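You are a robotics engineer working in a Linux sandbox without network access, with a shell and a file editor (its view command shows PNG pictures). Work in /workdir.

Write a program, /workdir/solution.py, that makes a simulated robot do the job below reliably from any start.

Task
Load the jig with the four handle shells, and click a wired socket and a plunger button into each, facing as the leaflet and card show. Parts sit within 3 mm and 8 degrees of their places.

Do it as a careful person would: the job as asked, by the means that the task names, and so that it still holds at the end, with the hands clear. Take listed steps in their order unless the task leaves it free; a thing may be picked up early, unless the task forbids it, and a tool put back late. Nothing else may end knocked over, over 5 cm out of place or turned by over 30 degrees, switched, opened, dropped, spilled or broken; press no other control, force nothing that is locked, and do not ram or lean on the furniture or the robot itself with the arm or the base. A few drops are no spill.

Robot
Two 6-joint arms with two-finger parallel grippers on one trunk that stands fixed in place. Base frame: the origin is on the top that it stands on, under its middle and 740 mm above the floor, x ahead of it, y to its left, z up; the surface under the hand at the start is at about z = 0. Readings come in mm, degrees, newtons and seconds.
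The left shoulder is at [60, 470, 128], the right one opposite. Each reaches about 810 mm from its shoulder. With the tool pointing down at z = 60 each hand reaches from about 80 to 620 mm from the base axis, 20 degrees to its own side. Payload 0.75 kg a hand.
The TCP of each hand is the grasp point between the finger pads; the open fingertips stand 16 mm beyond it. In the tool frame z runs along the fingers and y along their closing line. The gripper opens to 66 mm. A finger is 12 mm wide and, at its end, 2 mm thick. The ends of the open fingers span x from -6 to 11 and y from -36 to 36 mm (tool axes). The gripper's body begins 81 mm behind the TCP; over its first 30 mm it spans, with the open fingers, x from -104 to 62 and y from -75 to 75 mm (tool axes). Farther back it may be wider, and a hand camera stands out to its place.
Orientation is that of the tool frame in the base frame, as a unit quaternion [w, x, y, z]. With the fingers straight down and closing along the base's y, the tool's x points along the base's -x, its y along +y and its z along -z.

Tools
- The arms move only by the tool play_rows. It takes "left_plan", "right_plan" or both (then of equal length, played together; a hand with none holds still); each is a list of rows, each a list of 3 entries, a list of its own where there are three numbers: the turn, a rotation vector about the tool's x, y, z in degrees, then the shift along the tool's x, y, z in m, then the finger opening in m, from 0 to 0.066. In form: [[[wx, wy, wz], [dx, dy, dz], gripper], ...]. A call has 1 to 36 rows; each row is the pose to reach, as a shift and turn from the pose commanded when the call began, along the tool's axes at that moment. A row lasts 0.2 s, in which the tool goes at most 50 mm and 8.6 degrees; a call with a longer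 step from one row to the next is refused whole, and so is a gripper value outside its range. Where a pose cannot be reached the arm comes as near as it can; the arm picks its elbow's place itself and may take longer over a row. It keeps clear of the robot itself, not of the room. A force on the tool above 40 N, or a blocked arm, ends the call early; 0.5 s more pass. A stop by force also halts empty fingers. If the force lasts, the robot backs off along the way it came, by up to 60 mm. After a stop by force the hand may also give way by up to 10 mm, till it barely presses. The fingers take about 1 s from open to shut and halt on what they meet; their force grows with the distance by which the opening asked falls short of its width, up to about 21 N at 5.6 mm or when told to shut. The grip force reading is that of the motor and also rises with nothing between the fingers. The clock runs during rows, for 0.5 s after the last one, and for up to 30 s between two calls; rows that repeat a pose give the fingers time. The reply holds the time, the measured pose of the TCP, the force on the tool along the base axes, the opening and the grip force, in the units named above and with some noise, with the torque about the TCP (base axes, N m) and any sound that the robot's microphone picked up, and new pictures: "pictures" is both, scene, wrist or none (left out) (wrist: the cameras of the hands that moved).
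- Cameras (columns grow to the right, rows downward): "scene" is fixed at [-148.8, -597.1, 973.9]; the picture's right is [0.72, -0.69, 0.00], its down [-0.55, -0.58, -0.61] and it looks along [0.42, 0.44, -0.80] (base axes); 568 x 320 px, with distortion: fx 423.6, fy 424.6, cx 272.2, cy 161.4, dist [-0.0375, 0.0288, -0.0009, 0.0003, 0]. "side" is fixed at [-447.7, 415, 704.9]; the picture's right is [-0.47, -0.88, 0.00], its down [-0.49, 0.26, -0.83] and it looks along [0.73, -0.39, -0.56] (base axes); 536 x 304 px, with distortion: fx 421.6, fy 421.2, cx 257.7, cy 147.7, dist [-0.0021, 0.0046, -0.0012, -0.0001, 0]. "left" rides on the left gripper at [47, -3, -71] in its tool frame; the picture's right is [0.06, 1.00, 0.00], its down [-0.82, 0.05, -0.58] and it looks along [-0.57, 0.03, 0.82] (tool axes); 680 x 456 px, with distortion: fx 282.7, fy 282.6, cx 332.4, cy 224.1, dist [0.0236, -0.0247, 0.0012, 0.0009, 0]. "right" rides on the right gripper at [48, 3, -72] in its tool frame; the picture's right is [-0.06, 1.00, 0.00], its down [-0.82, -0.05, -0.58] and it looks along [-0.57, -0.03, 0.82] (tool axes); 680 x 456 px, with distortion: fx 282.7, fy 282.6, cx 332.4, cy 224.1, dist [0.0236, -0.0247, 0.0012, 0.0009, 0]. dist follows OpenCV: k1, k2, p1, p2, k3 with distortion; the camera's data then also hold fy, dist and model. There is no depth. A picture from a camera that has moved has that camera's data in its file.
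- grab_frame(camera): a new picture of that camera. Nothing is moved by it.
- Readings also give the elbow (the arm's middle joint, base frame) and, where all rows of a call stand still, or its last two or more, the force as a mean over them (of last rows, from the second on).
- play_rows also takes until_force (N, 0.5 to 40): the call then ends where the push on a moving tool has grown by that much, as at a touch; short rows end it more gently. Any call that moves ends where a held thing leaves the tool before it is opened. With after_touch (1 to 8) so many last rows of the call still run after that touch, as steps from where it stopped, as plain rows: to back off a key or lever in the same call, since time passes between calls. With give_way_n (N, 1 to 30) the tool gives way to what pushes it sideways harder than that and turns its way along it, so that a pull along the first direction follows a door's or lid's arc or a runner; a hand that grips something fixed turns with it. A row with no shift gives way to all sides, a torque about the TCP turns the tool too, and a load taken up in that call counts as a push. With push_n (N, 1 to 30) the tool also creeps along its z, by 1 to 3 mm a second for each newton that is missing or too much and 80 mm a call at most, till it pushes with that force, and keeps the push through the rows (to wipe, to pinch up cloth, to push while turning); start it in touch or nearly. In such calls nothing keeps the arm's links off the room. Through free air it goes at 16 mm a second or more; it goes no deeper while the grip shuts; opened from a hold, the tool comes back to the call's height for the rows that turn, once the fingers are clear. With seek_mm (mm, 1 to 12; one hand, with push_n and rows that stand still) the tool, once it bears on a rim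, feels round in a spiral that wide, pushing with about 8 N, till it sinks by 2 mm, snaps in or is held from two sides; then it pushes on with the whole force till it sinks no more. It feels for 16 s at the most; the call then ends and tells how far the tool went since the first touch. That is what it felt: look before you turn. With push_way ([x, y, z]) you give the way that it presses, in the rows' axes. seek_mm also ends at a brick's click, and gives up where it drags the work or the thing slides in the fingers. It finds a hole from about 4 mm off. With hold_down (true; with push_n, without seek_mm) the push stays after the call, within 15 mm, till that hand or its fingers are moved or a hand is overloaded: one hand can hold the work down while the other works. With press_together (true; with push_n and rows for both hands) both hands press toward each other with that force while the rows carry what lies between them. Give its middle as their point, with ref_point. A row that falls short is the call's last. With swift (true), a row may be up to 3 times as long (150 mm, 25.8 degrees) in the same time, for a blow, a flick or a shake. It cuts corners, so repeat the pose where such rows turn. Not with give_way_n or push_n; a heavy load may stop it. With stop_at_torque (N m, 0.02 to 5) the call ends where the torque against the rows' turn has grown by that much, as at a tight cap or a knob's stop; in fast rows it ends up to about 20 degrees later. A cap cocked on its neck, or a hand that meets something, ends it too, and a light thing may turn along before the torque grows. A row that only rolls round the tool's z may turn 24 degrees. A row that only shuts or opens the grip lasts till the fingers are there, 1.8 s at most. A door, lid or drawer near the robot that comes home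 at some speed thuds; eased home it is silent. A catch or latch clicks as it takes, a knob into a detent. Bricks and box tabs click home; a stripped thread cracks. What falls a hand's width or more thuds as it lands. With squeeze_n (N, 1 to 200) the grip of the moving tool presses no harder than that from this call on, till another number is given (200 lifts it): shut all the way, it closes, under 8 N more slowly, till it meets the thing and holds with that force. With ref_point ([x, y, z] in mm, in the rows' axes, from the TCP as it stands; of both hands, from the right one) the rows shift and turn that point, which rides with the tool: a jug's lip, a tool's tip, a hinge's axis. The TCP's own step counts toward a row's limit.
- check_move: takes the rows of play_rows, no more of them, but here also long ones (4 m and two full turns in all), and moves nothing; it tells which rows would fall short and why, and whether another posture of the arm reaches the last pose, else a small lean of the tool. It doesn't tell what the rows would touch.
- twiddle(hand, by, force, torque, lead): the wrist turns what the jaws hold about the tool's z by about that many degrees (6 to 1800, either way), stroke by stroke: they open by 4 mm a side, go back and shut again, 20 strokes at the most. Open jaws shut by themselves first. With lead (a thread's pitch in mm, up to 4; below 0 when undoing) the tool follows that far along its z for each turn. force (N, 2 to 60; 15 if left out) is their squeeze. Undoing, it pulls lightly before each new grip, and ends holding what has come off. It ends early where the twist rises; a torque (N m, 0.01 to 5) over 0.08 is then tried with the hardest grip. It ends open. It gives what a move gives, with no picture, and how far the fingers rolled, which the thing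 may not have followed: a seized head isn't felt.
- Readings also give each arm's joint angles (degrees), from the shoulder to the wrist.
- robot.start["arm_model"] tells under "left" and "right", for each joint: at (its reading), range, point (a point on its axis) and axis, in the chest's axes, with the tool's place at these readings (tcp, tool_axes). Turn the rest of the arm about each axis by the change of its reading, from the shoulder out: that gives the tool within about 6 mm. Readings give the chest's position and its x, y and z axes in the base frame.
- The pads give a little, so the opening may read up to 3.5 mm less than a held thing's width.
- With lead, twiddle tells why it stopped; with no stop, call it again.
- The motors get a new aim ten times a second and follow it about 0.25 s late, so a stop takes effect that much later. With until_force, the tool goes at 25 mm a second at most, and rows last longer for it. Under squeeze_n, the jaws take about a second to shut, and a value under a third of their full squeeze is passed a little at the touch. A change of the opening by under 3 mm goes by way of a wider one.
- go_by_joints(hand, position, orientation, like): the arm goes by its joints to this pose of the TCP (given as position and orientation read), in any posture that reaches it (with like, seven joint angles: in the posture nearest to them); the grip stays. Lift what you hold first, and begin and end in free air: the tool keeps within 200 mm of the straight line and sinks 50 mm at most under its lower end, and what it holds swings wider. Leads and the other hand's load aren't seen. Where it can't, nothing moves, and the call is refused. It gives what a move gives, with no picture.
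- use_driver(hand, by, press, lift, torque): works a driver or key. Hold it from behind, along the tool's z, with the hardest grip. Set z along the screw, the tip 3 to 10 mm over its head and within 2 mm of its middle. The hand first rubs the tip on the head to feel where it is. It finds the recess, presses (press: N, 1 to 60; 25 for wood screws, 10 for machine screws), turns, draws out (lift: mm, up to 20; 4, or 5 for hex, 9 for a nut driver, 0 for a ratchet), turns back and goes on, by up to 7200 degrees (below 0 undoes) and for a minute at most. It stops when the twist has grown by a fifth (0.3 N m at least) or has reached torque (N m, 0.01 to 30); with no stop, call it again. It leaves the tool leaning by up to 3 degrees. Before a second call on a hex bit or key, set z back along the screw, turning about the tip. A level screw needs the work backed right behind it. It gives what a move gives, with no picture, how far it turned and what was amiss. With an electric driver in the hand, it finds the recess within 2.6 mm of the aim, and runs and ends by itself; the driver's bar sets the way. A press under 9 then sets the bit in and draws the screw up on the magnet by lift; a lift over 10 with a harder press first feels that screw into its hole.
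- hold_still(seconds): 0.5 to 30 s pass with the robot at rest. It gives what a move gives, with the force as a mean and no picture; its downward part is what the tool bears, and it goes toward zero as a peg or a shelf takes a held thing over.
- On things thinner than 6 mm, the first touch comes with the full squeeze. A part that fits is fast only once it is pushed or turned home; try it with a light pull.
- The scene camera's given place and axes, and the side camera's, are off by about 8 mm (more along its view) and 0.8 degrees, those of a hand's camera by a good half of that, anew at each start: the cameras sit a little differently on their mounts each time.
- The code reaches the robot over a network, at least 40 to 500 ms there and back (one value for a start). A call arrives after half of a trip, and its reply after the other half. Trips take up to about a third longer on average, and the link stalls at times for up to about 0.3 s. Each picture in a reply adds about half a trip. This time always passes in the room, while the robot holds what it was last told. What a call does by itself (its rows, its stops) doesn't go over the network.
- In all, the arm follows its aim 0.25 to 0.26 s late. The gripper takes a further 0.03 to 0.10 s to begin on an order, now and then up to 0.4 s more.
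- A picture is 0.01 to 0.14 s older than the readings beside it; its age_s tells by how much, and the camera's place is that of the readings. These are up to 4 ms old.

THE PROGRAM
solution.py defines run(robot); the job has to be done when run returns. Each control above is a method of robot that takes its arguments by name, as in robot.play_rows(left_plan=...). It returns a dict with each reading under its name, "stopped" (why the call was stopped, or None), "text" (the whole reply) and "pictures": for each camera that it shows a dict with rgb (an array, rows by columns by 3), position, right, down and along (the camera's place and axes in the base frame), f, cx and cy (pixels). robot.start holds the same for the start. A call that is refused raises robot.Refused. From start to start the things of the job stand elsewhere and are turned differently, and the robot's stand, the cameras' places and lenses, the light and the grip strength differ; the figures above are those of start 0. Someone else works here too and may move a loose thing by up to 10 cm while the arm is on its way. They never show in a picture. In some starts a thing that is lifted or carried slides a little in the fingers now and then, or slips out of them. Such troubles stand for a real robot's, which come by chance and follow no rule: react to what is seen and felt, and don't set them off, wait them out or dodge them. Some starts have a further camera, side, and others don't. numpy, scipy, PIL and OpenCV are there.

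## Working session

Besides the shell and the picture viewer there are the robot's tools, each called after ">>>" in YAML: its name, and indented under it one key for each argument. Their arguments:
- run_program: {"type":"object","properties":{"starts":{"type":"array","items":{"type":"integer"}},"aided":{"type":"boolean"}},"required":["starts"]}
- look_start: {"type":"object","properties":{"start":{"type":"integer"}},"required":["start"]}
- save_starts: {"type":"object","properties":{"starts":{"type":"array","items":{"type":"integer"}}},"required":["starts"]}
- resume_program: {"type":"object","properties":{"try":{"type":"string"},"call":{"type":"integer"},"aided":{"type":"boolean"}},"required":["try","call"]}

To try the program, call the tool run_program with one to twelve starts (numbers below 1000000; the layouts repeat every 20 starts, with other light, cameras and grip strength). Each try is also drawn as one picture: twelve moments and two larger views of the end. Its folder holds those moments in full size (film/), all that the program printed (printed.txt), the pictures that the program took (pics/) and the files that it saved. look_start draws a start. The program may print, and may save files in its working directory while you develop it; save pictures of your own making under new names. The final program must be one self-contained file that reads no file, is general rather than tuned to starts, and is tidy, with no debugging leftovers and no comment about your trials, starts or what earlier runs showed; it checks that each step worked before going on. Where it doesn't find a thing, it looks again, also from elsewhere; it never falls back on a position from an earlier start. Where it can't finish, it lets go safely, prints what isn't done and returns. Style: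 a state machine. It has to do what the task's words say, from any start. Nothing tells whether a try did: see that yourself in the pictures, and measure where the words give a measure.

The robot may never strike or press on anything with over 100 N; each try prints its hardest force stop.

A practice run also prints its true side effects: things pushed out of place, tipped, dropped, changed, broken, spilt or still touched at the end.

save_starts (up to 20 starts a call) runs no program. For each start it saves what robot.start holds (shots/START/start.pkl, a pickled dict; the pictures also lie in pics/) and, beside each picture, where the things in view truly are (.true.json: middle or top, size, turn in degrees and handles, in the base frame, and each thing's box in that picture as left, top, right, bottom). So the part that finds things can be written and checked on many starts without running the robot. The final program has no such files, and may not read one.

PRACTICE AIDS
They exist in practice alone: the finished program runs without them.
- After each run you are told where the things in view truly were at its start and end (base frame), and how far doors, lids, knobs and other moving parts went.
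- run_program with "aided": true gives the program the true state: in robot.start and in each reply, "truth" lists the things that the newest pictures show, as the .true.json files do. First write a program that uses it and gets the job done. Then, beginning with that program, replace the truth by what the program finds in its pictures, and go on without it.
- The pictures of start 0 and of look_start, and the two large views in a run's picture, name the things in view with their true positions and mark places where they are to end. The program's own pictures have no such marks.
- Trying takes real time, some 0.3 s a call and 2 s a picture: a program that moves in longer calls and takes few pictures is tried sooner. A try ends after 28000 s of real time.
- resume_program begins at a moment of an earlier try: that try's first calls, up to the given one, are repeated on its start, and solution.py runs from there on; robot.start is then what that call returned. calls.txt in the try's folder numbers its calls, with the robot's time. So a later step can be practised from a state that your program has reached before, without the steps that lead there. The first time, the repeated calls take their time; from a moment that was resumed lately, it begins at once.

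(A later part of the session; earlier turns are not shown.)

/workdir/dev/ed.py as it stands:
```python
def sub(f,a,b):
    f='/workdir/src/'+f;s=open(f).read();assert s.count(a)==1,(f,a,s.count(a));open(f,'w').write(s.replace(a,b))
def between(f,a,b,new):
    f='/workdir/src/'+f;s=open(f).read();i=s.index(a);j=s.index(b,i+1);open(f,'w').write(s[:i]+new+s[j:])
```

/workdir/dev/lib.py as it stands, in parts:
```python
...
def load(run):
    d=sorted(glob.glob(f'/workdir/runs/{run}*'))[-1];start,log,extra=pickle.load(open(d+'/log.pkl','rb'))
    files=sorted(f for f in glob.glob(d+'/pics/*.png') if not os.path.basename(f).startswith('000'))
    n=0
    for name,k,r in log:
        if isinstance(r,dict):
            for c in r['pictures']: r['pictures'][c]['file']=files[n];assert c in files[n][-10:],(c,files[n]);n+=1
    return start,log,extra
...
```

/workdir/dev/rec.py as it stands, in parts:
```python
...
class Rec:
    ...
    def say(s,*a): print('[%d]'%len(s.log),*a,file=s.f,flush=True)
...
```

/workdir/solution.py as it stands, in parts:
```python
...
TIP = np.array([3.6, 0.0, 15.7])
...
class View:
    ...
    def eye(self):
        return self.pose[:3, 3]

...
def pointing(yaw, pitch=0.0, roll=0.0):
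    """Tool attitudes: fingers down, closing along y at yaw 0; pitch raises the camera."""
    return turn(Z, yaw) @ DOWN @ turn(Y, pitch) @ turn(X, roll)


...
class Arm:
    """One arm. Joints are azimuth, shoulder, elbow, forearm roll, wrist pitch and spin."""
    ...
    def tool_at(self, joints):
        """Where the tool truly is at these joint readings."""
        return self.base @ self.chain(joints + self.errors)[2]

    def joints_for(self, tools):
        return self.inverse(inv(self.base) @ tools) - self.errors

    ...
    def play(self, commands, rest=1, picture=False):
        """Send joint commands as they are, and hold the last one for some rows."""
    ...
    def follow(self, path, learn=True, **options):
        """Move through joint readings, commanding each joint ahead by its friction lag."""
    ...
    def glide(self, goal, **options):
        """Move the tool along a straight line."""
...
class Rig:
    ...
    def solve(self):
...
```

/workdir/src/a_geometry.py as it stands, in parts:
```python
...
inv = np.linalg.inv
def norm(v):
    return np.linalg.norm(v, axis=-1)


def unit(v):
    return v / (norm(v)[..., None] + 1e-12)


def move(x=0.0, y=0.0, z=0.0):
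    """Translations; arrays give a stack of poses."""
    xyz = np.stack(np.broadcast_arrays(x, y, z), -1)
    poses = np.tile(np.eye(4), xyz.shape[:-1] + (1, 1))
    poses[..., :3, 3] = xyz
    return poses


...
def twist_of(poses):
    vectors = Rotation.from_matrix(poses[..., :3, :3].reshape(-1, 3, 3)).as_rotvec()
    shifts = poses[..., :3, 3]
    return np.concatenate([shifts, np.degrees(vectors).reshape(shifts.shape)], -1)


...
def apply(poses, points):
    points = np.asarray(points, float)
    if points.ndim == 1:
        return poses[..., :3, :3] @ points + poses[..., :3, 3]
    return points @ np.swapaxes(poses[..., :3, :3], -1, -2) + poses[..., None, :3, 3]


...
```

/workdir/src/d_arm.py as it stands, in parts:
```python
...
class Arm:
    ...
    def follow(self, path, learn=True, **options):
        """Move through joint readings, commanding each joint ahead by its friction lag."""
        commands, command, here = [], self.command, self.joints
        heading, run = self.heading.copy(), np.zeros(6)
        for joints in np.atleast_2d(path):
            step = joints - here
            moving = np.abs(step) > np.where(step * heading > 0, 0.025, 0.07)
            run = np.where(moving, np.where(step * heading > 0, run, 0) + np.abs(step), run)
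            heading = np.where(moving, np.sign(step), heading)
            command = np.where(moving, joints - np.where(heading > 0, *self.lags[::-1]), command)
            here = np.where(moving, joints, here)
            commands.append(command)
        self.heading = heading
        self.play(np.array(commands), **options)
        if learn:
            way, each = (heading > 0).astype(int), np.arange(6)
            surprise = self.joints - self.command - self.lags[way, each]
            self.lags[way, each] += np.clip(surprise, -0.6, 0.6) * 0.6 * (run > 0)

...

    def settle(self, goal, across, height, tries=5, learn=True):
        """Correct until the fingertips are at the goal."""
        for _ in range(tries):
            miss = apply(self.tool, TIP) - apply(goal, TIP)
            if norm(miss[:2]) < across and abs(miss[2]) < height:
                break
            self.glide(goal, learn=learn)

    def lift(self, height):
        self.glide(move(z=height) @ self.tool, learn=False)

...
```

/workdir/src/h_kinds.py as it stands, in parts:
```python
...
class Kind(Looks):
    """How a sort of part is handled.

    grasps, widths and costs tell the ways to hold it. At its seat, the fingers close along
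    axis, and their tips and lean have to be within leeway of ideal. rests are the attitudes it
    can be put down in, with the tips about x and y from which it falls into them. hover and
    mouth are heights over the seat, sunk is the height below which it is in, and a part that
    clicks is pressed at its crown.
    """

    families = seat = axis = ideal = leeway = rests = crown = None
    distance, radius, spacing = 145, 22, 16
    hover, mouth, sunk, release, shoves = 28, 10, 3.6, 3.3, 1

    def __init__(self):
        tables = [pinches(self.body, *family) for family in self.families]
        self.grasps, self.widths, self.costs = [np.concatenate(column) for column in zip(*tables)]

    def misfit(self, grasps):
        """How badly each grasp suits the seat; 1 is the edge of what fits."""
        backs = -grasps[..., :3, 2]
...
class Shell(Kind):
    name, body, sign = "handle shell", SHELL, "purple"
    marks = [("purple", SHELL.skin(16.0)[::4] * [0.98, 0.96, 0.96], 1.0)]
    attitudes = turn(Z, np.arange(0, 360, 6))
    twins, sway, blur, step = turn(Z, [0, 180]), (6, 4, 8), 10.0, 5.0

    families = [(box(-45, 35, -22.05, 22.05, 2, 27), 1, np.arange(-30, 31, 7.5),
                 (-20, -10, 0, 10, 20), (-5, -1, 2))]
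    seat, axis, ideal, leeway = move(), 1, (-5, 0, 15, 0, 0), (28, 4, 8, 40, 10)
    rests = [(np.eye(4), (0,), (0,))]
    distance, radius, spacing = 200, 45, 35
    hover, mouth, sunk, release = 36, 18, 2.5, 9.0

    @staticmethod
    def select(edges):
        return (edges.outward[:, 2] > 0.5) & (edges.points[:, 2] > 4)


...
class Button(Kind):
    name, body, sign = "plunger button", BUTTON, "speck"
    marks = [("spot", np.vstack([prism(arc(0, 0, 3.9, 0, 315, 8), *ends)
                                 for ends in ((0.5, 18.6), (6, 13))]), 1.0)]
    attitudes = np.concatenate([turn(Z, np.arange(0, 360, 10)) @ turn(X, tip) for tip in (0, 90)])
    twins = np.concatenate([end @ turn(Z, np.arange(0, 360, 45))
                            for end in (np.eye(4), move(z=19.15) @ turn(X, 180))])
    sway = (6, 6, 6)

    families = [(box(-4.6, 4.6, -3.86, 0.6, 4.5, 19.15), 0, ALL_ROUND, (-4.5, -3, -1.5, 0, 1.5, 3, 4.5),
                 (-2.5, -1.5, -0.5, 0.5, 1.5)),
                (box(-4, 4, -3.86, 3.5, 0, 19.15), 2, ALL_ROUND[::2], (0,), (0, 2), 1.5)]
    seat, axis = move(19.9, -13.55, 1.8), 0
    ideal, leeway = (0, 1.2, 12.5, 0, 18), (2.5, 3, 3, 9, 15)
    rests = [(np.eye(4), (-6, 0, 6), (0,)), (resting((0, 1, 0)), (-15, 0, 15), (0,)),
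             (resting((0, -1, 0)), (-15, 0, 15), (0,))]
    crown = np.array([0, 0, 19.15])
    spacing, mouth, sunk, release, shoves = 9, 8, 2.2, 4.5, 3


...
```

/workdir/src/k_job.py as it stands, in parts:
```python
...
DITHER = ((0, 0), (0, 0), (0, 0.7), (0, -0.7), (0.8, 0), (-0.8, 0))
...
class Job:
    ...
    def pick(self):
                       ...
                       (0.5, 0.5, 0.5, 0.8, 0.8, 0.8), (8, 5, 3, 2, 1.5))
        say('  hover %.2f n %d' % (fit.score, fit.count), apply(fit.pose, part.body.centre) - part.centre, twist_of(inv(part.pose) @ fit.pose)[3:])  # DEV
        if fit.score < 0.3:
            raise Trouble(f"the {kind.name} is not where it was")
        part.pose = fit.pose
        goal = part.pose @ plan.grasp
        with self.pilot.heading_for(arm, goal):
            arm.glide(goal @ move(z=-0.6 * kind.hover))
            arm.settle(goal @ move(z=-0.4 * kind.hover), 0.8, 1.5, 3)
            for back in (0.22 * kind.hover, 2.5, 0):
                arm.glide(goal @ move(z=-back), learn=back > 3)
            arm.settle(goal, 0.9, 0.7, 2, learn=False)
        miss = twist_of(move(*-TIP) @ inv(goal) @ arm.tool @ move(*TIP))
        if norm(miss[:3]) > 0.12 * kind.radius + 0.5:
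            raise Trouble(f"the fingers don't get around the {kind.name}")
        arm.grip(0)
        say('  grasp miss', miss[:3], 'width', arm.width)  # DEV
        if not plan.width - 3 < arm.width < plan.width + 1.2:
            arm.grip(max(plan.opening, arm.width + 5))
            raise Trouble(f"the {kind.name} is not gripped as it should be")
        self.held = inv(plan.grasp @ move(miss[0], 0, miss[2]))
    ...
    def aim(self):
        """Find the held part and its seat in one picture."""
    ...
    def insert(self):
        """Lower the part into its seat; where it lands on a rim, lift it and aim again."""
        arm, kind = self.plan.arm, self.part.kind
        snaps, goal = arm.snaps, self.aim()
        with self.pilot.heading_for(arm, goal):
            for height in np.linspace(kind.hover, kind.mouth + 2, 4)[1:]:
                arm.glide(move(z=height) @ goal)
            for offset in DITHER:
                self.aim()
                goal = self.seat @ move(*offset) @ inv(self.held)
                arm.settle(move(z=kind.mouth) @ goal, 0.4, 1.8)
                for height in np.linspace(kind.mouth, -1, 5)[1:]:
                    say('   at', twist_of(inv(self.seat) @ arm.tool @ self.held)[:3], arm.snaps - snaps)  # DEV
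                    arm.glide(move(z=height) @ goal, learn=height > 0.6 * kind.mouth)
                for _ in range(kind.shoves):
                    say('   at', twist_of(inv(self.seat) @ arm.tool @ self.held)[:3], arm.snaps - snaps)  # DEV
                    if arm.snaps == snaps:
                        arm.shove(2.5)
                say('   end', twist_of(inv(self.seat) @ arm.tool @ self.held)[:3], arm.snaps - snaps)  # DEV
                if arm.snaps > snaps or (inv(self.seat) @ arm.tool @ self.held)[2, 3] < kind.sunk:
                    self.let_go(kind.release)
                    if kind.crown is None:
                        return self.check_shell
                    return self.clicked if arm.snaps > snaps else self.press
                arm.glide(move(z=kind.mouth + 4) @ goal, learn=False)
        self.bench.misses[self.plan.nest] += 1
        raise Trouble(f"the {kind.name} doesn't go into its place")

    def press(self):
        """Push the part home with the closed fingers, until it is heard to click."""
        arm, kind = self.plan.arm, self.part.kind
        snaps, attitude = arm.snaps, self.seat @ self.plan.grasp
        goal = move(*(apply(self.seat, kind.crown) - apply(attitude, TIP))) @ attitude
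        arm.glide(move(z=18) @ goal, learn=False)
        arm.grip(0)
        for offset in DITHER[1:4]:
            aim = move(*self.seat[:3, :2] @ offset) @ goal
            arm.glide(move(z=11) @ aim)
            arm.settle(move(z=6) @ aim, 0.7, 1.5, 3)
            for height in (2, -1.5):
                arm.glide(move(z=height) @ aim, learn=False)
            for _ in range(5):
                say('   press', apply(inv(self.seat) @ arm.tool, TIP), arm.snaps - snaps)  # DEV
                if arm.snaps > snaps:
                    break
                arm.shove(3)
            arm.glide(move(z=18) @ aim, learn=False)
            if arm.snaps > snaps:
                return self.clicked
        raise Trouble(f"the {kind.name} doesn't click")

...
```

```bash
cd /workdir; cat > dev/e2.py <<'E'
def creep(a,target,fine,gain=1.0):
    q=a.joints
    J=(apply(a.tool_at(q+0.01*np.eye(6)[fine]),TIP)-apply(a.tool,TIP)).T/0.01
    step=np.zeros(6);step[fine]=np.linalg.solve(J,target-apply(a.tool,TIP))
    lever=np.zeros(6);lever[fine]=norm(J.T)
    moving=np.abs(step)*lever>np.where(step*a.heading>0,0.1,0.3)
    mid=a.lags.mean(0);half=(a.lags[0]-a.lags[1])/2
    fresh=q+step-mid+np.sign(step)*half*0.7
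    c=np.where(moving,np.where(step*a.heading>0,a.command+gain*step,fresh),a.command)
    a.heading=np.where(moving,np.sign(step),a.heading)
    a.play(c)
def run(robot):
    L,R=arms=[Arm(robot,s) for s in ('left','right')];D=[];rg=np.random.default_rng(1)
    L.follow(L.joints_for(move(330,440,250)@pointing(0)));a=R
    for k in range(10):
        fine=[[0,1,4],[3,1,4]][k%2]
        g=move(320+rg.uniform(-30,30),rg.uniform(-110,30),85)@pointing(rg.uniform(-20,20),8)
        a.follow(a.joints_for(move(z=60)@g));a.glide(move(z=28)@g);a.glide(move(z=20)@g);a.glide(move(z=14)@g)
        t=apply(g,TIP);E=[apply(a.tool,TIP)-t];Q=[a.joints-a.command]
        for h in (12,11,10,8.5,7,5.5,4,2.5,1,0):
            creep(a,t+h*Z,fine);E.append(apply(a.tool,TIP)-t-h*Z);Q.append(a.joints-a.command)
        u=unit((t-a.shoulder)*[1,1,0]);M=np.array([u,np.cross(Z,u),Z])
        D.append((fine,np.array(E)@M.T,np.array(Q),a.lags.copy()))
    pickle.dump(D,open('D.pkl','wb'))
E
cat src/[a-y]_*.py dev/e2.py dev/rec.py > solution.py; python -m py_compile solution.py; grep -n "^def apply" -A8 src/a_geometry.py
```

```text
71:def apply(poses, points):
72-    points = np.asarray(points, float)
73-    if points.ndim == 1:
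74-        return poses[..., :3, :3] @ points + poses[..., :3, 3]
75-    return points @ np.swapaxes(poses[..., :3, :3], -1, -2) + poses[..., None, :3, 3]
76-
77-
78-def angle_between(a, b):
79-    trace = (a[..., :3, :3] * b[..., :3, :3]).sum((-1, -2))
```

>>> run_program:
  starts: [41,23]

```text
start 41: the program ran to its end; ended at 151 s after 141 calls; force stops 0; side effects: none; picture: runs/015_start41/film.png
truly, at the start (base frame, mm): handle shell middle [129.0, 26.0, 14.0], turned 150.0 degrees; handle shell middle [175.0, 291.0, 24.0], turned -86.0 degrees; handle shell middle [280.0, 287.0, 24.0], turned -94.0 degrees; handle shell middle [475.0, 22.0, 14.0], turned 119.0 degrees; wired socket middle [442.0, -190.0, 2.0], turned 65.0 degrees; plunger button middle [329.0, -121.0, 20.0], turned -94.0 degrees; wired socket middle [229.0, -55.0, 2.0], turned -96.0 degrees; plunger button middle [411.0, -363.0, 10.0], turned -1.0 degrees; wired socket middle [148.0, -190.0, 2.0], turned -24.0 degrees; plunger button middle [336.0, -92.0, 20.0], turned 62.0 degrees; wired socket middle [454.0, -249.0, 2.0], turned 95.0 degrees; plunger button middle [386.0, -334.0, 10.0], turned 97.0 degrees; long parts block middle [233.0, -267.0, 14.0], turned -113.0 degrees; narrow foam tray middle [246.0, 293.0, 8.0], turned -96.0 degrees; detail card middle [666.0, -297.0, 133.0], turned -90.0 degrees; leaflet middle [644.0, 83.0, 133.0], turned -88.0 degrees
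truly, at the end (base frame, mm): handle shell middle [129.0, 26.0, 14.0], turned 150.0 degrees; handle shell middle [175.0, 291.0, 24.0], turned -86.0 degrees; handle shell middle [280.0, 287.0, 24.0], turned -94.0 degrees; handle shell middle [475.0, 22.0, 14.0], turned 119.0 degrees; wired socket middle [442.0, -190.0, 2.0], turned 65.0 degrees; plunger button middle [329.0, -121.0, 20.0], turned -94.0 degrees; wired socket middle [229.0, -55.0, 2.0], turned -96.0 degrees; wired socket middle [148.0, -190.0, 2.0], turned -24.0 degrees; plunger button middle [336.0, -92.0, 20.0], turned 62.0 degrees; wired socket middle [454.0, -249.0, 2.0], turned 95.0 degrees; plunger button middle [386.0, -334.0, 10.0], turned 97.0 degrees; long parts block middle [233.0, -267.0, 14.0], turned -113.0 degrees; narrow foam tray middle [246.0, 293.0, 8.0], turned -96.0 degrees; leaflet middle [644.0, 83.0, 133.0], turned -88.0 degrees; detail card middle [666.0, -297.0, 133.0], turned -90.0 degrees

start 23: the program ran to its end; ended at 143 s after 141 calls; force stops 0; side effects: none; picture: runs/015_start23/film.png
truly, at the start (base frame, mm): handle shell middle [579.0, 374.0, 14.0], turned -79.0 degrees; handle shell middle [275.0, 386.0, 24.0], turned 1.0 degrees; handle shell middle [180.0, 146.0, 14.0], turned -33.0 degrees; handle shell middle [400.0, 210.0, 21.0], turned -27.0 degrees; wired socket middle [247.0, -260.0, 8.0], turned -78.0 degrees; plunger button middle [233.0, -189.0, 10.0], turned 175.0 degrees; wired socket middle [489.0, -70.0, 2.0], turned 154.0 degrees; plunger button middle [213.0, -160.0, 10.0], turned -81.0 degrees; wired socket middle [203.0, -121.0, 2.0], turned 118.0 degrees; plunger button middle [468.0, 2.0, 10.0],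 turned -128.0 degrees; wired socket middle [492.0, -273.0, 17.0], turned -137.0 degrees; plunger button middle [421.0, 96.0, 10.0], turned -86.0 degrees; long parts block middle [379.0, -224.0, 14.0], turned -100.0 degrees; narrow foam tray middle [343.0, 378.0, 8.0], turned -81.0 degrees; leaflet middle [650.0, 50.0, 133.0], turned -92.0 degrees; detail card middle [616.0, -341.0, 133.0], turned -80.0 degrees
truly, at the end (base frame, mm): handle shell middle [579.0, 374.0, 14.0], turned -79.0 degrees; handle shell middle [275.0, 386.0, 24.0], turned 1.0 degrees; handle shell middle [180.0, 146.0, 14.0], turned -33.0 degrees; handle shell middle [400.0, 210.0, 21.0], turned -27.0 degrees; wired socket middle [247.0, -260.0, 8.0], turned -78.0 degrees; plunger button middle [233.0, -189.0, 10.0], turned 175.0 degrees; wired socket middle [489.0, -70.0, 2.0], turned 154.0 degrees; plunger button middle [213.0, -160.0, 10.0], turned -81.0 degrees; wired socket middle [203.0, -121.0, 2.0], turned 118.0 degrees; plunger button middle [468.0, 2.0, 10.0], turned -128.0 degrees; wired socket middle [492.0, -273.0, 17.0], turned -137.0 degrees; plunger button middle [421.0, 96.0, 10.0], turned -86.0 degrees; long parts block middle [379.0, -224.0, 14.0], turned -100.0 degrees; narrow foam tray middle [343.0, 378.0, 8.0], turned -81.0 degrees; leaflet middle [650.0, 50.0, 133.0], turned -92.0 degrees; detail card middle [616.0, -341.0, 133.0], turned -80.0 degrees
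```

```bash
cd /workdir; python - <<E
import pickle,numpy as np
np.set_printoptions(suppress=True,precision=1,linewidth=170)
for r in ('015_start41','015_start23'):
    D=pickle.load(open(f'runs/{r}/D.pkl','rb'))
    for f,E,Q,l in D[:6]:
        print(f,'rad',E[:,0],'tan',E[:,1])
    for f in ([0,1,4],[3,1,4]):
        E=np.array([d[1] for d in D if d[0]==f]);print(f,'rms',np.sqrt((E[:,3:]**2).mean((0,1))).round(2).tolist(),'first',np.sqrt((E[:,0,:2]**2).mean(0)))
    print(D[-1][3].round(2).tolist())
E
```

```text
[0, 1, 4] rad [ 0.3 -0.2 -0.8 -0.1 -0.3  0.5  0.3 -0.9 -0.   0.5  0.3] tan [-0.7 -0.2 -0.7 -0.1  0.1  0.3  0.1 -0.7 -0.6 -0.6 -0.5]
[3, 1, 4] rad [-0.4 -0.8 -0.8  0.3  0.3  0.3  0.3  0.  -0.6  0.3  1.3] tan [-1.   0.1  0.2  1.3 -0.7  0.   0.2  0.2  0.6 -0.   0.2]
[0, 1, 4] rad [-0.2 -0.2  0.  -0.3 -0.5 -0.4  1.  -0.2 -1.   0.5  0.4] tan [-0.7 -0.6 -0.2  0.2  0.3  0.2  0.2  0.7  0.4 -0.  -0.2]
[3, 1, 4] rad [ 0.  -1.1 -1.2 -0.8  1.2 -0.1 -0.3  0.   1.1  0.2  0.1] tan [-1.6  0.2  0.2 -0.3 -0.3  0.2  0.2  0.1  0.2  0.1  0.1]
[0, 1, 4] rad [-0.5  0.  -0.2 -0.4 -0.1 -0.1  0.1  0.2  0.7  0.5 -0.5] tan [-0.8  0.1  0.9  0.3  0.2  0.1 -0.  -0.2 -0.2  0.3  0.3]
[3, 1, 4] rad [ 0.1 -0.3 -0.4 -0.7 -0.  -0.2  0.1  0.6  1.2 -0.8 -0.7] tan [-0.3 -0.5 -0.2 -0.4 -0.3  0.2  0.1  0.   0.1  0.4  0.3]
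[0, 1, 4] rms [0.79, 0.47, 1.15] first [0.3 0.6]
[3, 1, 4] rms [0.63, 0.39, 1.29] first [0.7 0.9]
[[0.35, 1.91, 0.93, -0.24, 0.34, 0.28], [-0.05, -0.67, -0.6, -0.4, -0.34, 0.17]]
[0, 1, 4] rad [ 0.3 -0.5  0.   0.1 -0.4 -0.4 -0.3 -0.3  0.6  0.2  0.2] tan [-1.3 -0.8 -0.8 -0.1  0.1  0.2  0.3 -0.4 -0.8 -0.7 -0.7]
[3, 1, 4] rad [-0.8 -0.6 -0.   0.1  0.2  0.3  0.8  0.8  0.5 -0.4  0.6] tan [-0.5  0.8  0.4  0.6 -1.2 -0.4  0.4  0.1  0.1 -0.1 -0.2]
[0, 1, 4] rad [ 0.7 -2.9 -0.3 -0.1  0.6 -0.2  2.1  1.7  0.3  0.3 -0.4] tan [-1.2 -1.1 -0.6  0.   0.8 -0.8 -1.3 -0.5  0.6  0.7  0.2]
[3, 1, 4] rad [-0.2 -0.6 -0.6 -0.4 -0.4  0.8  0.8  0.6  0.6  0.5  0.1] tan [ 1.   0.2  0.3 -0.   0.1  0.1  0.   0.1  0.3  0.   0.2]
[0, 1, 4] rad [ 0.4 -0.9 -0.9  0.3  1.2  0.1  0.4  0.4 -0.8 -0.1  1.6] tan [ 0.8  0.  -0.2 -0.4 -0.7  0.7  0.5  0.5 -0.4  0.3  0.4]
[3, 1, 4] rad [-0.  -0.4  0.   0.  -0.2  0.6  0.2  0.7  0.7  0.7 -0.7] tan [ 0.   0.5  1.5 -0.1  1.   0.5 -0.  -0.4 -0.2 -0.   1. ]
[0, 1, 4] rms [0.9, 0.62, 1.2] first [0.4 0.9]
[3, 1, 4] rms [0.7, 0.42, 1.24] first [0.4 0.6]
[[0.25, 1.45, 0.9, 0.03, 0.16, 0.37], [-0.13, -0.99, -0.31, -0.2, -0.59, -0.08]]
```

```bash
cd /workdir; sed -n 1,95p src/b_models.py; cat src/g_find.py | sed -n 45,121p
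```

```text
# --------------------------------------------------------------------------- models

OPEN_AIR, BLACK, WHITE, PURPLE, RED, METAL = range(6)
# The way in which each material's colour stands out from what is around it.
SIGNATURES = np.array([[0, 0, 0], [-1, -1, -1], [1, 1, 1], [1.5, -3, 1.5], [3, -2.4, -0.6],
                       [0, 0, 0]], np.float32) / 3

PLATE_TOP = 10.0
NEST_YS = (-108.0, -36.0, 36.0, 108.0)


def chamfered(corners, axis, sides):
    """A box whose top edges are chamfered on the given sides along an axis."""
    for side in sides:
        along = corners[:, axis] * side
        top = (corners[:, 2] == corners[:, 2].max()) & (along == along.max())
        shoulders = corners[top] - 3 * Z
        corners = corners.copy()
        corners[top, axis] -= 2 * side
        corners = np.vstack([corners, shoulders])
    return corners


def make_jig():
    """Origin: on the plate's top, amid the nests; x points the way of the forks."""
    sides = [chamfered(box(-50, -28, 22.6, 28.6, 0, 9), 1, [-1]),
             chamfered(box(16, 38, 22.6, 28.6, 0, 9), 1, [-1]),
             chamfered(box(53.1, 59.1, 13, 24, 0, 15), 0, [-1])]
    nest = [chamfered(box(-59.1, -53.1, -16, 16, 0, 9), 0, [1]),
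            chamfered(box(32, 50, -11, 11, 0, 10), 1, [1, -1])]
    nest += sides + [mirrored(block) for block in sides]
    return Body([(box(-72.8, 64.8, -153, 153, -PLATE_TOP, 0), WHITE)]
                + [(block + y * Y, BLACK) for y in NEST_YS for block in nest])


TIP = np.array([3.6, 0.0, 15.7])


def finger(opening, back):
    """One finger in the tool frame, from its tip to the section at z = back."""
    tip = box(-1.4, 8.6, -0.08, 1.55, TIP[2], TIP[2])
    middle = box(-14.1, 15.7, 3.45, 17.5, -20, -20)
    section = tip + (middle - tip) * (back - TIP[2]) / (-20 - TIP[2])
    return np.vstack([tip[::2], section[::2]]) + opening / 2 * Y


@functools.lru_cache(maxsize=64)
def fingers(opening):
    one = finger(opening, -30)
    return Body([(one, BLACK), (mirrored(one), BLACK)])


def make_shell():
    """Origin: under the middle of the floor; the fork points along x."""
    profile = np.r_[[(-50, 0), (-50, 27)], arc(38.8, 13.5, 13.5, -90, 90, 7)]
    half = [np.array([[x, y, z] for x, z in profile for y in (20.4, 22.05)]),
            prism(arc(-47.35, 16.8, 2.3, 0, 315, 8), 1, 26), prism(arc(46.6, 16.5, 2.45, 0, 315, 8), 1, 17.4),
            box(50.7, 52.5, 11.6, 20.5, 5, 16.4), box(29.4, 34.7, 11.6, 13.1, 0, 16.4),
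            box(43.6, 50.8, 11.6, 13.1, 1, 16.4), box(34.6, 43.7, 11.6, 13.1, 0, 11.1),
            box(20, 27.8, 6.45, 7.8, 1, 7.2)]
    rest = [box(-52.3, -50.9, -20, 20, 0, 27), box(-51, 27.9, -20.5, 20.5, 0, 1.8),
            box(27.75, 29.4, -13.1, 13.1, 0, 7.55), prism(arc(12.8, 15.5, 2.2, 0, 315, 8), 1, 16.4),
            box(19, 20, -7.8, 7.8, 1, 7.2), box(12.6, 13.55, -20.5, -7.55, 1, 6.3),
            box(26.2, 27, -20.5, -7.55, 1, 6.3), box(13.5, 26.2, -8.3, -7.55, 1, 6.3)]
    return Body([(solid, PURPLE) for solid in half + [mirrored(h) for h in half] + rest])


LEAD = np.array([(0.37, 0.77, 12.7), (-2.68, 0.65, 14.67), (-9.26, 1.25, 15.18), (-13.91, 5.07, 16.36),
                 (-18.66, 11.69, 17.45), (-22.42, 13.7, 17.77), (-26.8, 13.67, 17.8)])
PLUG = np.array([-29.26, 12.97, 18.06])


def wire(points, material):
    solids = []
        along = unit(b - a)
        across = unit(np.cross(along, Z))
        ring = arc(0, 0, 0.76, 0, 315, 8) @ np.array([across, np.cross(along, across)])
        solids.append((np.vstack([a - 0.2 * along + ring, b + 0.2 * along + ring]), material))
    return solids


def make_socket():
    """Origin: under the snout, which goes in first; the lead leaves along -x."""
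    return Body([(box(-2.7, 2.7, -6.07, 6.07, 4.0, 10.1), BLACK),
                 (box(-1.83, 0.38, -3.26, 3.26, 9, 12.2), BLACK),
                 (box(-2.58, 2.8, -4.82, 4.82, 2.0, 9.96), METAL),
                 (box(-1.64, 1.86, -4.2, 4.2, 0, 2.1), METAL),
                 (box(-2.39, 2.39, -2.23, 2.23, -1.09, 1.09) + PLUG, WHITE)]
                + wire(LEAD, RED) + wire(LEAD - 1.23 * Y, BLACK))


def make_button():
    """Origin: under the middle of the foot; the flat side faces -y."""
    def section(radius, middle, flat):
    marks are (tint, points, weight), the leading one first; attitudes are those it may rest in,
    give or take sway; twins are the turns that leave it looking nearly the same.
    """

    name = body = sign = marks = attitudes = None
    twins, sway, blur, step = [np.eye(4)], (14, 14, 14), 2.0, 2.5

    @staticmethod
    def select(edges):
        return edges.weights > 0

    def likeness(self, poses, views, ground):
        """How well the pictures have the part's colours where each pose would put them."""
        result = -0.12 * np.minimum(np.abs(ground.gap(poses, self.body.feet, 0)) / 5, 1)
        for tint, points, weight in self.marks:
            placed = apply(poses, points)
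            for view in views:
                pixels = view.pixels(placed)
                values = ((lookup(view.tint(tint), pixels) - 0.4) * view.shows(pixels)).mean(-1)
                if tint == self.marks[0][0]:
                    # A part that is seen end on explains less of the picture.
                    rays = unit(placed[..., 0, :] - view.eye)[..., None, :]
                    across = norm(np.cross(placed - placed.mean(-2, keepdims=True), rays))
                    values *= (across ** 2).mean(-1) ** 0.5 / norm(points.std(0))
                result = result + weight * values / len(views) / 0.6
        return result

    def hints(self, views, area=TABLE, count=12):
        """Points at which the pictures agree best on a patch of the part's tint."""
        scale, levels = self.blur * 0.75, np.arange(3, 45, 2 * self.blur)
        charts = [fuse(views, lambda view: view.tint(self.sign), z, scale, area) for z in levels]
        scores = np.array([cv2.GaussianBlur(c, (0, 0), 1.3) - cv2.GaussianBlur(c, (0, 0), 5) for c in charts])
        return [np.array([area[0] + row * scale, area[2] + column * scale, levels[layer]])
                for layer, row, column in peaks_of(scores, 4, count)]

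    def climb(self, hint, views, ground):
        """Poses near a hint, climbed at random toward the best likeness."""
        random, points = np.random.default_rng(0), self.marks[0][1]
        middle, size = points.mean(0), points.std(0).max()
        anchors = (points[random.integers(len(points), size=12000)] - middle) * random.random((12000, 1)) ** 0.5
        poses = (move(*(hint + random.normal(size=(12000, 3)) * self.blur * 0.6).T)
                 @ np.resize(self.attitudes, (12000, 4, 4)) @ move(*-anchors.T))
        scores = self.likeness(poses @ move(*-middle), views, ground)
        for keep, spread in zip((200, 120, 80, 60, 40, 30, 24, 16), 0.72 ** np.arange(8)):
            poses = poses[np.argsort(-scores)[:keep]]
            steps = random.normal(size=(keep, 50, 6)) * spread * np.r_[np.full(3, size * 0.2), self.sway]
            steps[:, 0] = 0
            trials = poses[:, None] @ nudge(steps)
            scores = self.likeness(trials @ move(*-middle), views, ground)
            poses, scores = trials[np.arange(keep), scores.argmax(1)], scores.max(1)
        distinct = []
        for pose in poses[np.argsort(-scores)]:
            if all(angle_between(pose, other) > 8 for other in distinct):
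                distinct.append(pose)
        return np.array(distinct) @ move(*-middle)

    def fit(self, pose, views, screens=(), spreads=(3, 3, 3, 10, 10, 10), reaches=(4, 2.5, 1.5)):
        return Fit(self.body, pose, views, reaches, (pose, spreads), screens, self.select, self.step,
                   0.6 if len(views) > 1 else 0.01)

    def identify(self, hint, views, ground, screens=()):
        """The best fit of the part near a hint."""
        around = hint + box(-1, 1, -1, 1, -0.3, 0.3) * self.blur * 3
        shown = [view.shows(view.pixels(around)).mean() * ground.in_sight(view.eye, hint, 30)
                 / norm(view.eye - hint) for view in views]
        views = [views[index] for index in np.argsort(shown)[:-6:-1] if shown[index] > 0]
        if not views:
            return None
        fits = [self.fit(seed, views, screens) for seed in self.climb(hint, views, ground)[:6]]
        for _ in range(2):
            best = max(fits, key=Fit.merit)
            fits += [self.fit(best.pose @ twin, views, screens) for twin in self.twins]
        best = max(fits, key=Fit.merit)
        best.likeness = self.likeness(best.pose, views, ground)
        return best
```

```bash
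cd /workdir/dev; python - <<'E'
from ed import *
sub('d_arm.py',"np.clip(surprise, -0.6, 0.6) * 0.6 * (run > 0)","np.clip(surprise, -0.6, 0.6) * 0.5 * np.minimum(run / 0.6, 1)")
between('d_arm.py','    def settle(','    def lift(','''    def creep(self, shift):
        """Shift the fingertips a little by the shoulder and the wrist; the elbow moves in jerks."""
        used, here = [1, 3, 4], apply(self.tool, TIP)
        rates = (apply(self.tool_at(self.joints + 0.01 * np.eye(6)[used]), TIP) - here) / 0.01
        step, travel = np.zeros((2, 6))
        step[used] = np.linalg.solve(rates @ rates.T + 0.02 * np.eye(3), rates @ shift)
        travel[used] = np.abs(step[used]) * norm(rates)
        onward = step * self.heading > 0
        moving = travel > np.where(onward, 0.1, [0, 0.7, 0, 0.3, 0.3, 0])
        lag = self.lags.mean(0) - 0.35 * np.sign(step) * (self.lags[0] - self.lags[1])
        command = np.where(onward, self.command, self.joints - lag) + step
        self.heading = np.where(moving, np.sign(step), self.heading)
        self.play(np.where(moving, command, self.command))

    def miss(self, goal):
        return apply(self.tool, TIP) - apply(goal, TIP)

    def settle(self, goal, across, height, tries=5):
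        """Correct until the fingertips are at the goal."""
        for _ in range(tries):
            miss = self.miss(goal)
            off = np.repeat([norm(miss[:2]) > across, abs(miss[2]) > height], [2, 1])
            if norm(miss[:2]) > 3.5:
                self.glide(goal, learn=False)
            elif off.any():
                self.creep(-miss * np.maximum(off, [1, 1, 0]))

''')
sub('k_job.py','''            arm.settle(goal @ move(z=-0.4 * kind.hover), 0.8, 1.5, 3)
            for back in (0.22 * kind.hover, 2.5, 0):
                arm.glide(goal @ move(z=-back), learn=back > 3)
            arm.settle(goal, 0.9, 0.7, 2, learn=False)
''','''            arm.glide(goal @ move(z=-0.36 * kind.hover))
            arm.settle(goal @ move(z=-0.36 * kind.hover), 0.8, 2.5, 3)
            arm.glide(goal @ move(z=-3), learn=False)
            arm.creep(-arm.miss(goal @ move(z=-0.6)))
            arm.settle(goal, 0.8, 0.8, 3)
''')
between('k_job.py','''            for height in np.linspace(kind.hover, kind.mouth + 2, 4)[1:]:''','''                for _ in range(kind.shoves):''','''            for offset in DITHER:
                for height in (kind.mouth + 12, kind.mouth + 5):
                    arm.glide(move(z=height) @ goal)
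                self.aim()
                goal = self.seat @ move(*offset) @ inv(self.held)
                arm.creep(-arm.miss(move(z=kind.mouth + 2) @ goal))
                arm.creep(-arm.miss(move(z=kind.mouth) @ goal))
                arm.settle(move(z=kind.mouth) @ goal, kind.capture, 1.6, 6)
                drop = arm.miss(goal)[2] + 1
                for _ in range(3):
                    say('   at', twist_of(inv(self.seat) @ arm.tool @ self.held)[:3], arm.snaps - snaps)  # DEV
                    arm.creep(-drop / 3 * Z)
''')
sub('k_job.py','''                arm.glide(move(z=kind.mouth + 4) @ goal, learn=False)
''','''                arm.glide(move(z=kind.mouth + 19) @ goal, learn=False)
''')
sub('k_job.py',"arm.glide(move(z=11) @ aim)\n            arm.settle(move(z=6) @ aim, 0.7, 1.5, 3)\n            for height in (2, -1.5):\n                arm.glide(move(z=height) @ aim, learn=False)\n",
"for height in (12, 6):\n                arm.glide(move(z=height) @ aim)\n            arm.settle(move(z=6) @ aim, 0.7, 2, 3)\n            arm.creep(-arm.miss(move(z=2) @ aim))\n            arm.creep(-3.5 * Z)\n")
sub('h_kinds.py',"hover, mouth, sunk, release, shoves = 28, 10, 3.6, 3.3, 1","hover, mouth, capture, sunk, release, shoves = 28, 6, 0.35, 3.6, 3.3, 1")
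sub('h_kinds.py',"hover, mouth, sunk, release = 36, 18, 2.5, 9.0","hover, mouth, capture, sunk, release = 38, 16, 0.8, 2.5, 9.0")
sub('h_kinds.py',"spacing, mouth, sunk, release, shoves = 9, 8, 2.2, 4.5, 3","spacing, mouth, capture, sunk, release, shoves = 9, 6.5, 0.5, 2.2, 4.5, 3")
sub('h_kinds.py',"""mouth are heights over the seat, sunk is the height below which it is in, and a part that
    clicks is pressed at its crown.""","""mouth are heights over the seat, capture is how exactly it is aimed at the mouth, sunk is the
    height below which it is in, and a part that clicks is pressed at its crown.""")
E
cat ../src/j_plan.py; grep -n "def merit" -A8 ../src/c_vision.py; cat p1.py v7.py
```

```text
# --------------------------------------------------------------------------- planning

Offer = collections.namedtuple("Offer", "arm grasps widths openings costs")
Plan = collections.namedtuple("Plan", "cost arm grasp width opening place nest")


def best_plan(offer, costs, places, nest=None, rows=None):
    """The cheapest of some ways to put a part somewhere; rows are their grasps in the offer."""
    best = costs.argmin()
    row = best if rows is None else rows[best]
    return Plan(costs[best], offer.arm, offer.grasps[row], offer.widths[row], offer.openings[row],
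                places if places.ndim == 2 else places[best], nest)


def diverse(tools, costs, count):
    """Indices of the cheapest poses that differ in attitude."""
    costs, chosen = costs.copy(), []
    while len(chosen) < count and np.isfinite(costs.min(initial=np.inf)):
        chosen.append(costs.argmin())
        costs[angle_between(tools, tools[chosen[-1]]) < 12] = np.inf
    return np.array(chosen, int)


def lowered(poses, body):
    """The poses moved down or up until the body touches the table."""
    return move(z=-apply(poses, body.feet)[..., 2].min(-1)) @ poses


def slant_cost(tools):
    slant = 180 - tilt_of(tools)
    return np.where(slant < 54, (slant / 42) ** 2, np.inf)


def table_cost(tools, openings):
    """The cost of tool poses over the bare table."""
    sides = np.abs(tools[..., 2, 1]) * openings / 2
    hand = np.vstack([finger(0, -42), mirrored(finger(0, -42))])
    gap = apply(tools, hand)[..., 2].min(-1) - sides
    rail = apply(tools, box(-29, 60, -75, 75, -105, -81))[..., 2].min(-1)
    return np.where((gap > 0.3) & (rail > 8), slant_cost(tools) + 0.2 * np.maximum(2.5 - gap, 0), np.inf)


class Planner:
    """Works out how to take a part to a nest: directly, or by way of a place to grip it anew."""

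    RELAY = 2.5

    def __init__(self, bench, pilot, part, nest):
        self.bench, self.pilot, self.part, self.nest, self.kind = bench, pilot, part, nest, part.kind
        self.relief = bench.relief(without=part)
        self.clutter = Relief([other for other in bench.loose if other is not part])

    def strain(self, arm, tools, thorough=True):
        """What it costs an arm to work at these poses."""
        ease = self.pilot.ease(arm, tools)
        if thorough:
            ease = np.minimum(ease, self.pilot.ease(arm, move(z=20) @ tools @ move(z=-25)) + 0.1)
        costs = np.where(ease > 0.12, 1.5 * (1 - ease), np.inf)
        possible = np.isfinite(costs)
        if thorough and possible.any():
            gap = self.relief.bulk_gap(tools[possible])
            costs[possible] += np.where(gap > 0, np.maximum(1 - gap / 15, 0), np.inf)
        return costs

    def crowding(self, tools, openings, least=0.2):
        """What the lack of room around the fingers costs."""
        costs, openings = np.zeros(len(tools)), np.round(openings)
        for opening in np.unique(openings):
            which, cloud = openings == opening, finger_cloud(opening)
            tight, wide = (self.relief.gap(tools[which], cloud, margin) for margin in (1, 3))
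            costs[which] = np.where(tight > least, 0.2 * np.maximum(2.5 - tight, 0) + np.maximum(-tight, 0)
                                    + 0.25 * np.clip(-wide, 0, 3), np.inf)
        return costs

    def offer(self, arm):
        """The grasps with which an arm can pick the part up."""
        kind = self.kind
        tools = self.part.pose @ kind.grasps
        rows = np.nonzero(np.isfinite(slant_cost(tools)))[0]
        costs = kind.costs[rows] + slant_cost(tools[rows]) + self.strain(arm, tools[rows])
        rows, costs = rows[np.isfinite(costs)], costs[np.isfinite(costs)]
        widths, least = kind.widths[rows], 0.2 - 1.5 * min(self.part.failures, 3)
        roomy, snug = (self.crowding(tools[rows], widths + spare, least) for spare in (9.5, 6))
        openings = widths + np.where(roomy <= snug + 0.6, 9.5, 6)
        costs += np.minimum(roomy, snug + 0.6)
        good = np.isfinite(costs)
        return Offer(arm, kind.grasps[rows[good]], widths[good], openings[good], costs[good])

    def seating(self, arm, grasps, nest, limit=0.85):
        """What it costs to put the part into a nest with each grasp."""
        seat = self.bench.nest(nest) @ self.kind.seat
        misfits = self.kind.misfit(grasps)
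        costs, fitting = np.full(len(grasps), np.inf), misfits < limit
        if fitting.any():
            costs[fitting] = 1.5 * misfits[fitting] ** 2 + 1.5 * self.strain(arm, seat @ grasps[fitting])
        return costs

    def is_blocked(self, nest):
        """Whether another loose part lies where this one would go."""
        seat = self.bench.nest(nest) @ self.kind.seat
        return self.clutter.gap(move(z=3) @ seat, self.kind.body.skin(4.0), 1) < 0

    def direct(self, offer, nest, limit):
        costs = offer.costs + self.seating(offer.arm, offer.grasps, nest, limit)
        if self.is_blocked(nest):
            costs[:] = np.inf
        return best_plan(offer, costs, self.bench.nest(nest) @ self.kind.seat, nest)

    def finishers(self):
        """For each arm, some grasps that would seat the part, with their costs."""
        result = []
        for arm in self.pilot.arms:
            costs = self.kind.costs + self.seating(arm, self.kind.grasps, self.nest)
            result += [(arm, self.kind.grasps[row], self.kind.widths[row], costs[row])
                       for row in diverse(self.kind.grasps, costs, 6)]
        return result

    def onward(self, poses, thorough):
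        """What it would cost to seat the part from each of these poses."""
        best = np.full(len(poses), 9.0)
        for arm, grasp, width, cost in self.finishers:
            tools = poses @ grasp
            costs = cost + slant_cost(tools) + self.strain(arm, tools, thorough)
            if thorough:
                costs += self.crowding(tools, np.full(len(tools), width + 9.5))
            best = np.minimum(best, costs)
        return best

    def spots(self):
        """Free places on the table in all turns, with their costs."""
        room = cv2.distanceTransform((self.relief.heights == 0).astype(np.uint8), cv2.DIST_L2, 5)
        points = np.stack(combinations(np.arange(60, 540, 22), np.arange(-330, 331, 22), 0), 1)
        spare = room[self.relief.cells(points)] - self.kind.radius
        costs = np.maximum(1 - spare / 30, 0) + norm(points - self.part.centre) / 800
        for earlier in self.part.put_at:
            costs += 2 * (norm(points - earlier) < 45)
        rows, yaws = combinations(np.nonzero(spare > 0)[0], np.arange(0, 360, 24))
        return move(*points[rows].T) @ turn(Z, yaws), costs[rows]

    def relays(self, offer, attitude, rolls, pitches):
        """The best way to put the part on the table so that it comes to rest in an attitude."""
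        body, (spots, spot_costs) = self.kind.body, self.spots
        stage, rest = self.kind.stage(attitude), lowered(attitude, body)
        roll, pitch = combinations(rolls, pitches)
        releases = lowered(turn(X, roll) @ turn(Y, pitch) @ attitude, body)
        tips, rows = combinations(np.arange(len(releases)), np.arange(len(offer.costs)))
        tools = releases[tips] @ offer.grasps[rows]
        costs = offer.costs[rows] + table_cost(tools, offer.openings[rows])
        costs += (np.abs(roll) / 50 + np.abs(pitch) / 90)[tips]
        chosen = diverse(tools, costs, 7)
        if len(chosen) == 0 or len(spots) == 0:
            return []
        costs = costs[chosen, None] + spot_costs
        costs = costs + self.strain(offer.arm, spots @ tools[chosen, None], False)
        guess = costs + (self.onward(spots @ rest, False) if stage == 0 else 0)
        ways, where = np.unravel_index(np.argsort(guess, None)[:600:3], guess.shape)
        costs, ways = costs[ways, where], chosen[ways]
        tools, places = spots[where] @ tools[ways], spots[where] @ releases[tips[ways]]
        costs += 0.5 * self.strain(offer.arm, tools) + self.crowding(tools, offer.openings[rows[ways]])
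        costs[self.relief.gap(move(z=1) @ spots[where] @ rest, body.skin(4.0), 8) < 0] = np.inf
        if stage == 0:
            costs += self.onward(spots[where] @ rest, True)
        else:
            costs += 11 + 5 * (stage >= self.kind.stage(self.part.pose))
        return [best_plan(offer, costs + self.RELAY, places, None, rows[ways])]

    def by_other_nests(self, offer):
        """Ways for a shell to wait in another nest until the other arm takes it on."""
        plans = []
        for nest, shell in enumerate(self.bench.nests):
            seat = self.bench.nest(nest)
            if shell is None and nest != self.nest and norm(seat[:3, 3] - self.part.pose[:3, 3]) > 20:
                plan = self.direct(offer, nest, 0.85)
                onward = self.onward(seat[None], True)[0] + 2 * len(self.part.put_at)
                plans.append(plan._replace(cost=plan.cost + onward + self.RELAY))
        return plans

    def still_suits(self, plan, grasp):
        """Whether a plan can be kept with the grasp as it turned out."""
        if plan.place is None:
            return False
        if plan.nest is not None:
            return np.isfinite(self.seating(plan.arm, grasp[None], plan.nest, 1.3))[0]
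        tools = (plan.place @ grasp)[None]
        return np.isfinite(self.strain(plan.arm, tools) + self.crowding(tools, [plan.opening], -1.5))[0]

    def likely_arms(self):
        """The arm that will probably pick the part up, or both if neither seems able to."""
        offers = [offer for offer in map(self.offer, self.pilot.arms) if len(offer.costs)]
        costs = [min(self.direct(offer, self.nest, 0.85).cost, 8 + offer.costs.min()) for offer in offers]
        return [offers[np.argmin(costs)].arm] if offers else self.pilot.arms

    def plan(self, offers, aside=False, limit=0.85):
        """The best plan for these offers. With aside, the part only goes to the table."""
        offers = [offer for offer in offers if len(offer.costs)]
        plans = [] if aside else [self.direct(offer, self.nest, limit) for offer in offers]
        enough = 4.0 + 3 * len(self.part.put_at)
        if not any(plan.cost < enough for plan in plans):
            for offer in offers:
                if self.kind.crown is None and not aside:
                    plans += self.by_other_nests(offer)
                for rest in self.kind.rests:
                    if self.kind.stage(rest[0]) == 0 or not any(plan.cost < 14 for plan in plans):
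                        plans += self.relays(offer, *rest)
        plans = [plan for plan in plans if np.isfinite(plan.cost)]
        if not plans:
            raise Trouble(f"there is no way to handle a {self.kind.name} where it is")
        return min(plans, key=lambda plan: plan.cost)


235:    def merit(self):
236-        """Edges that are found count for the fit, and those that are missed against it."""
237-        return (self.score - 0.35) * self.count
238-
239-    def improve(self, matches, scale):
240-        """One robust Gauss-Newton step. Each view may drift a little in its picture."""
241-        size = 6 + 2 * len(self.views)
242-        hessian, gradient, found = np.zeros((size, size)), np.zeros(size), 0.0
243-        for index, (view, edges) in enumerate(zip(self.views, matches)):
from v7 import *
exec(open('rec.py').read().split('def brief')[1].join(['def brief','']))
def world(run):
    arms,rig,S,C,T=survey(run);b=Bench(arms);t=time.time();b.place_fixtures(rig.jig,S);K=[Shell(),Socket(),Button()]
    for k in K: b.gather(k,S)
    print(run,'jig',rig.jig[:2,3],round(yaw_of(rig.jig)),len(b.fixtures),len(b.loose),'%.0fs'%(time.time()-t))
    return arms,b,K
if __name__=='__main__':
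  for run in sys.argv[1:]:
    arms,b,K=world(run);pilot=Pilot(arms)
    for k in K:
        for nest,p in enumerate(sorted([p for p in b.loose if p.kind is k],key=lambda p:p.centre[1])):
            print(k.name[:6],brief(p),'crowds',b.crowds_jig(p),'nest',nest)
            for step in range(4):
                t=time.time();pl=Planner(b,pilot,p,nest)
                try: plan=pl.plan(map(pl.offer,arms))
                except Trouble as e: print('    ',e);break
                print('    ',told(plan,p),'%.1fs'%(time.time()-t));p.pose=plan.place;p.put_at.append(p.centre)
                if plan.nest==nest: break
                if plan.nest is None:
                    rests=[move(*p.pose[:2,3])@turn(Z,y)@lowered(r[0],p.body) for r in k.rests for y in range(0,360,3)];p.pose=rests[angle_between(np.array(rests),p.pose).argmin()]
            b.loose.remove(p)
            if k.crown is None: p.pose=b.nest(nest);b.nests[nest]=p
from lib import *
def survey(run):
    f=f'/workdir/dev/cache_{run}.pkl'
    start,log,tags=load(run);rb=Fake(start);arms=[Arm(rb,s) for s in ('left','right')];rig=Rig(arms);V=[]
    for t in tags:
        if len(t)!=3: truth=t[1];continue
        i,side,tag=t;a=arms[side=='right'];r=log[i][2];v=View(withrgb(r['pictures'][side]),a,r[side+'_grip_width']);v.tag=tag;v.call=i;V.append(v)
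    S=[v for v in V if v.tag=='survey']
    if os.path.exists(f):
        rig.values=pickle.load(open(f,'rb'))
        for a,own in zip(arms,rig.values[3:].reshape(2,15)): a.errors,a.base=own[:6].copy(),move(*own[12:]);a.mount=a.told_mount@nudge(own[6:12])
        rig.jig=move(*rig.values[:2],10)@turn(Z,rig.values[2])
    else:
        for a in arms: rig.see_fingers(View(start['pictures'][a.side],a,a.width))
        for v in V:
            if v.tag=='fing': rig.see_fingers(v)
        for k,v in enumerate(S):
            if k%8 in (3,5): rig.see_fingers(v)
        todo=S
        for k in range(3): todo=[v for v in todo if rig.see_jig(v) is None]
        pickle.dump(rig.values,open(f,'wb'))
    for v in V: v.update()
    T=[]
    for t in truth:
        if not any(u['name']==t['name'] and norm(np.subtract(u['centre'],t['centre']))<6 for u in T): T.append(t)
    return arms,rig,S,[v for v in V if isinstance(v.tag,dict)],T
RUNS=['012_start23','012_start25','012_start27','012_start39']
if __name__=='__main__':
    ims=[]
    for run in RUNS:
        t=time.time();arms,rig,S,C,T=survey(run);print(time.time()-t)
        st=[]
        for v in S:
            im,sh=top_view(v,v.image,5,(-200,760,-600,600),1.5);im=im/np.median(v.image[v.free>0][:,1])*130;im[~sh]=np.nan;st.append(im)
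        ims.append(np.nan_to_num(np.nanmedian(st,0)).clip(0,255).astype(np.uint8)[::-1,::-1,::-1])
    mont(ims,2,OUT)
```

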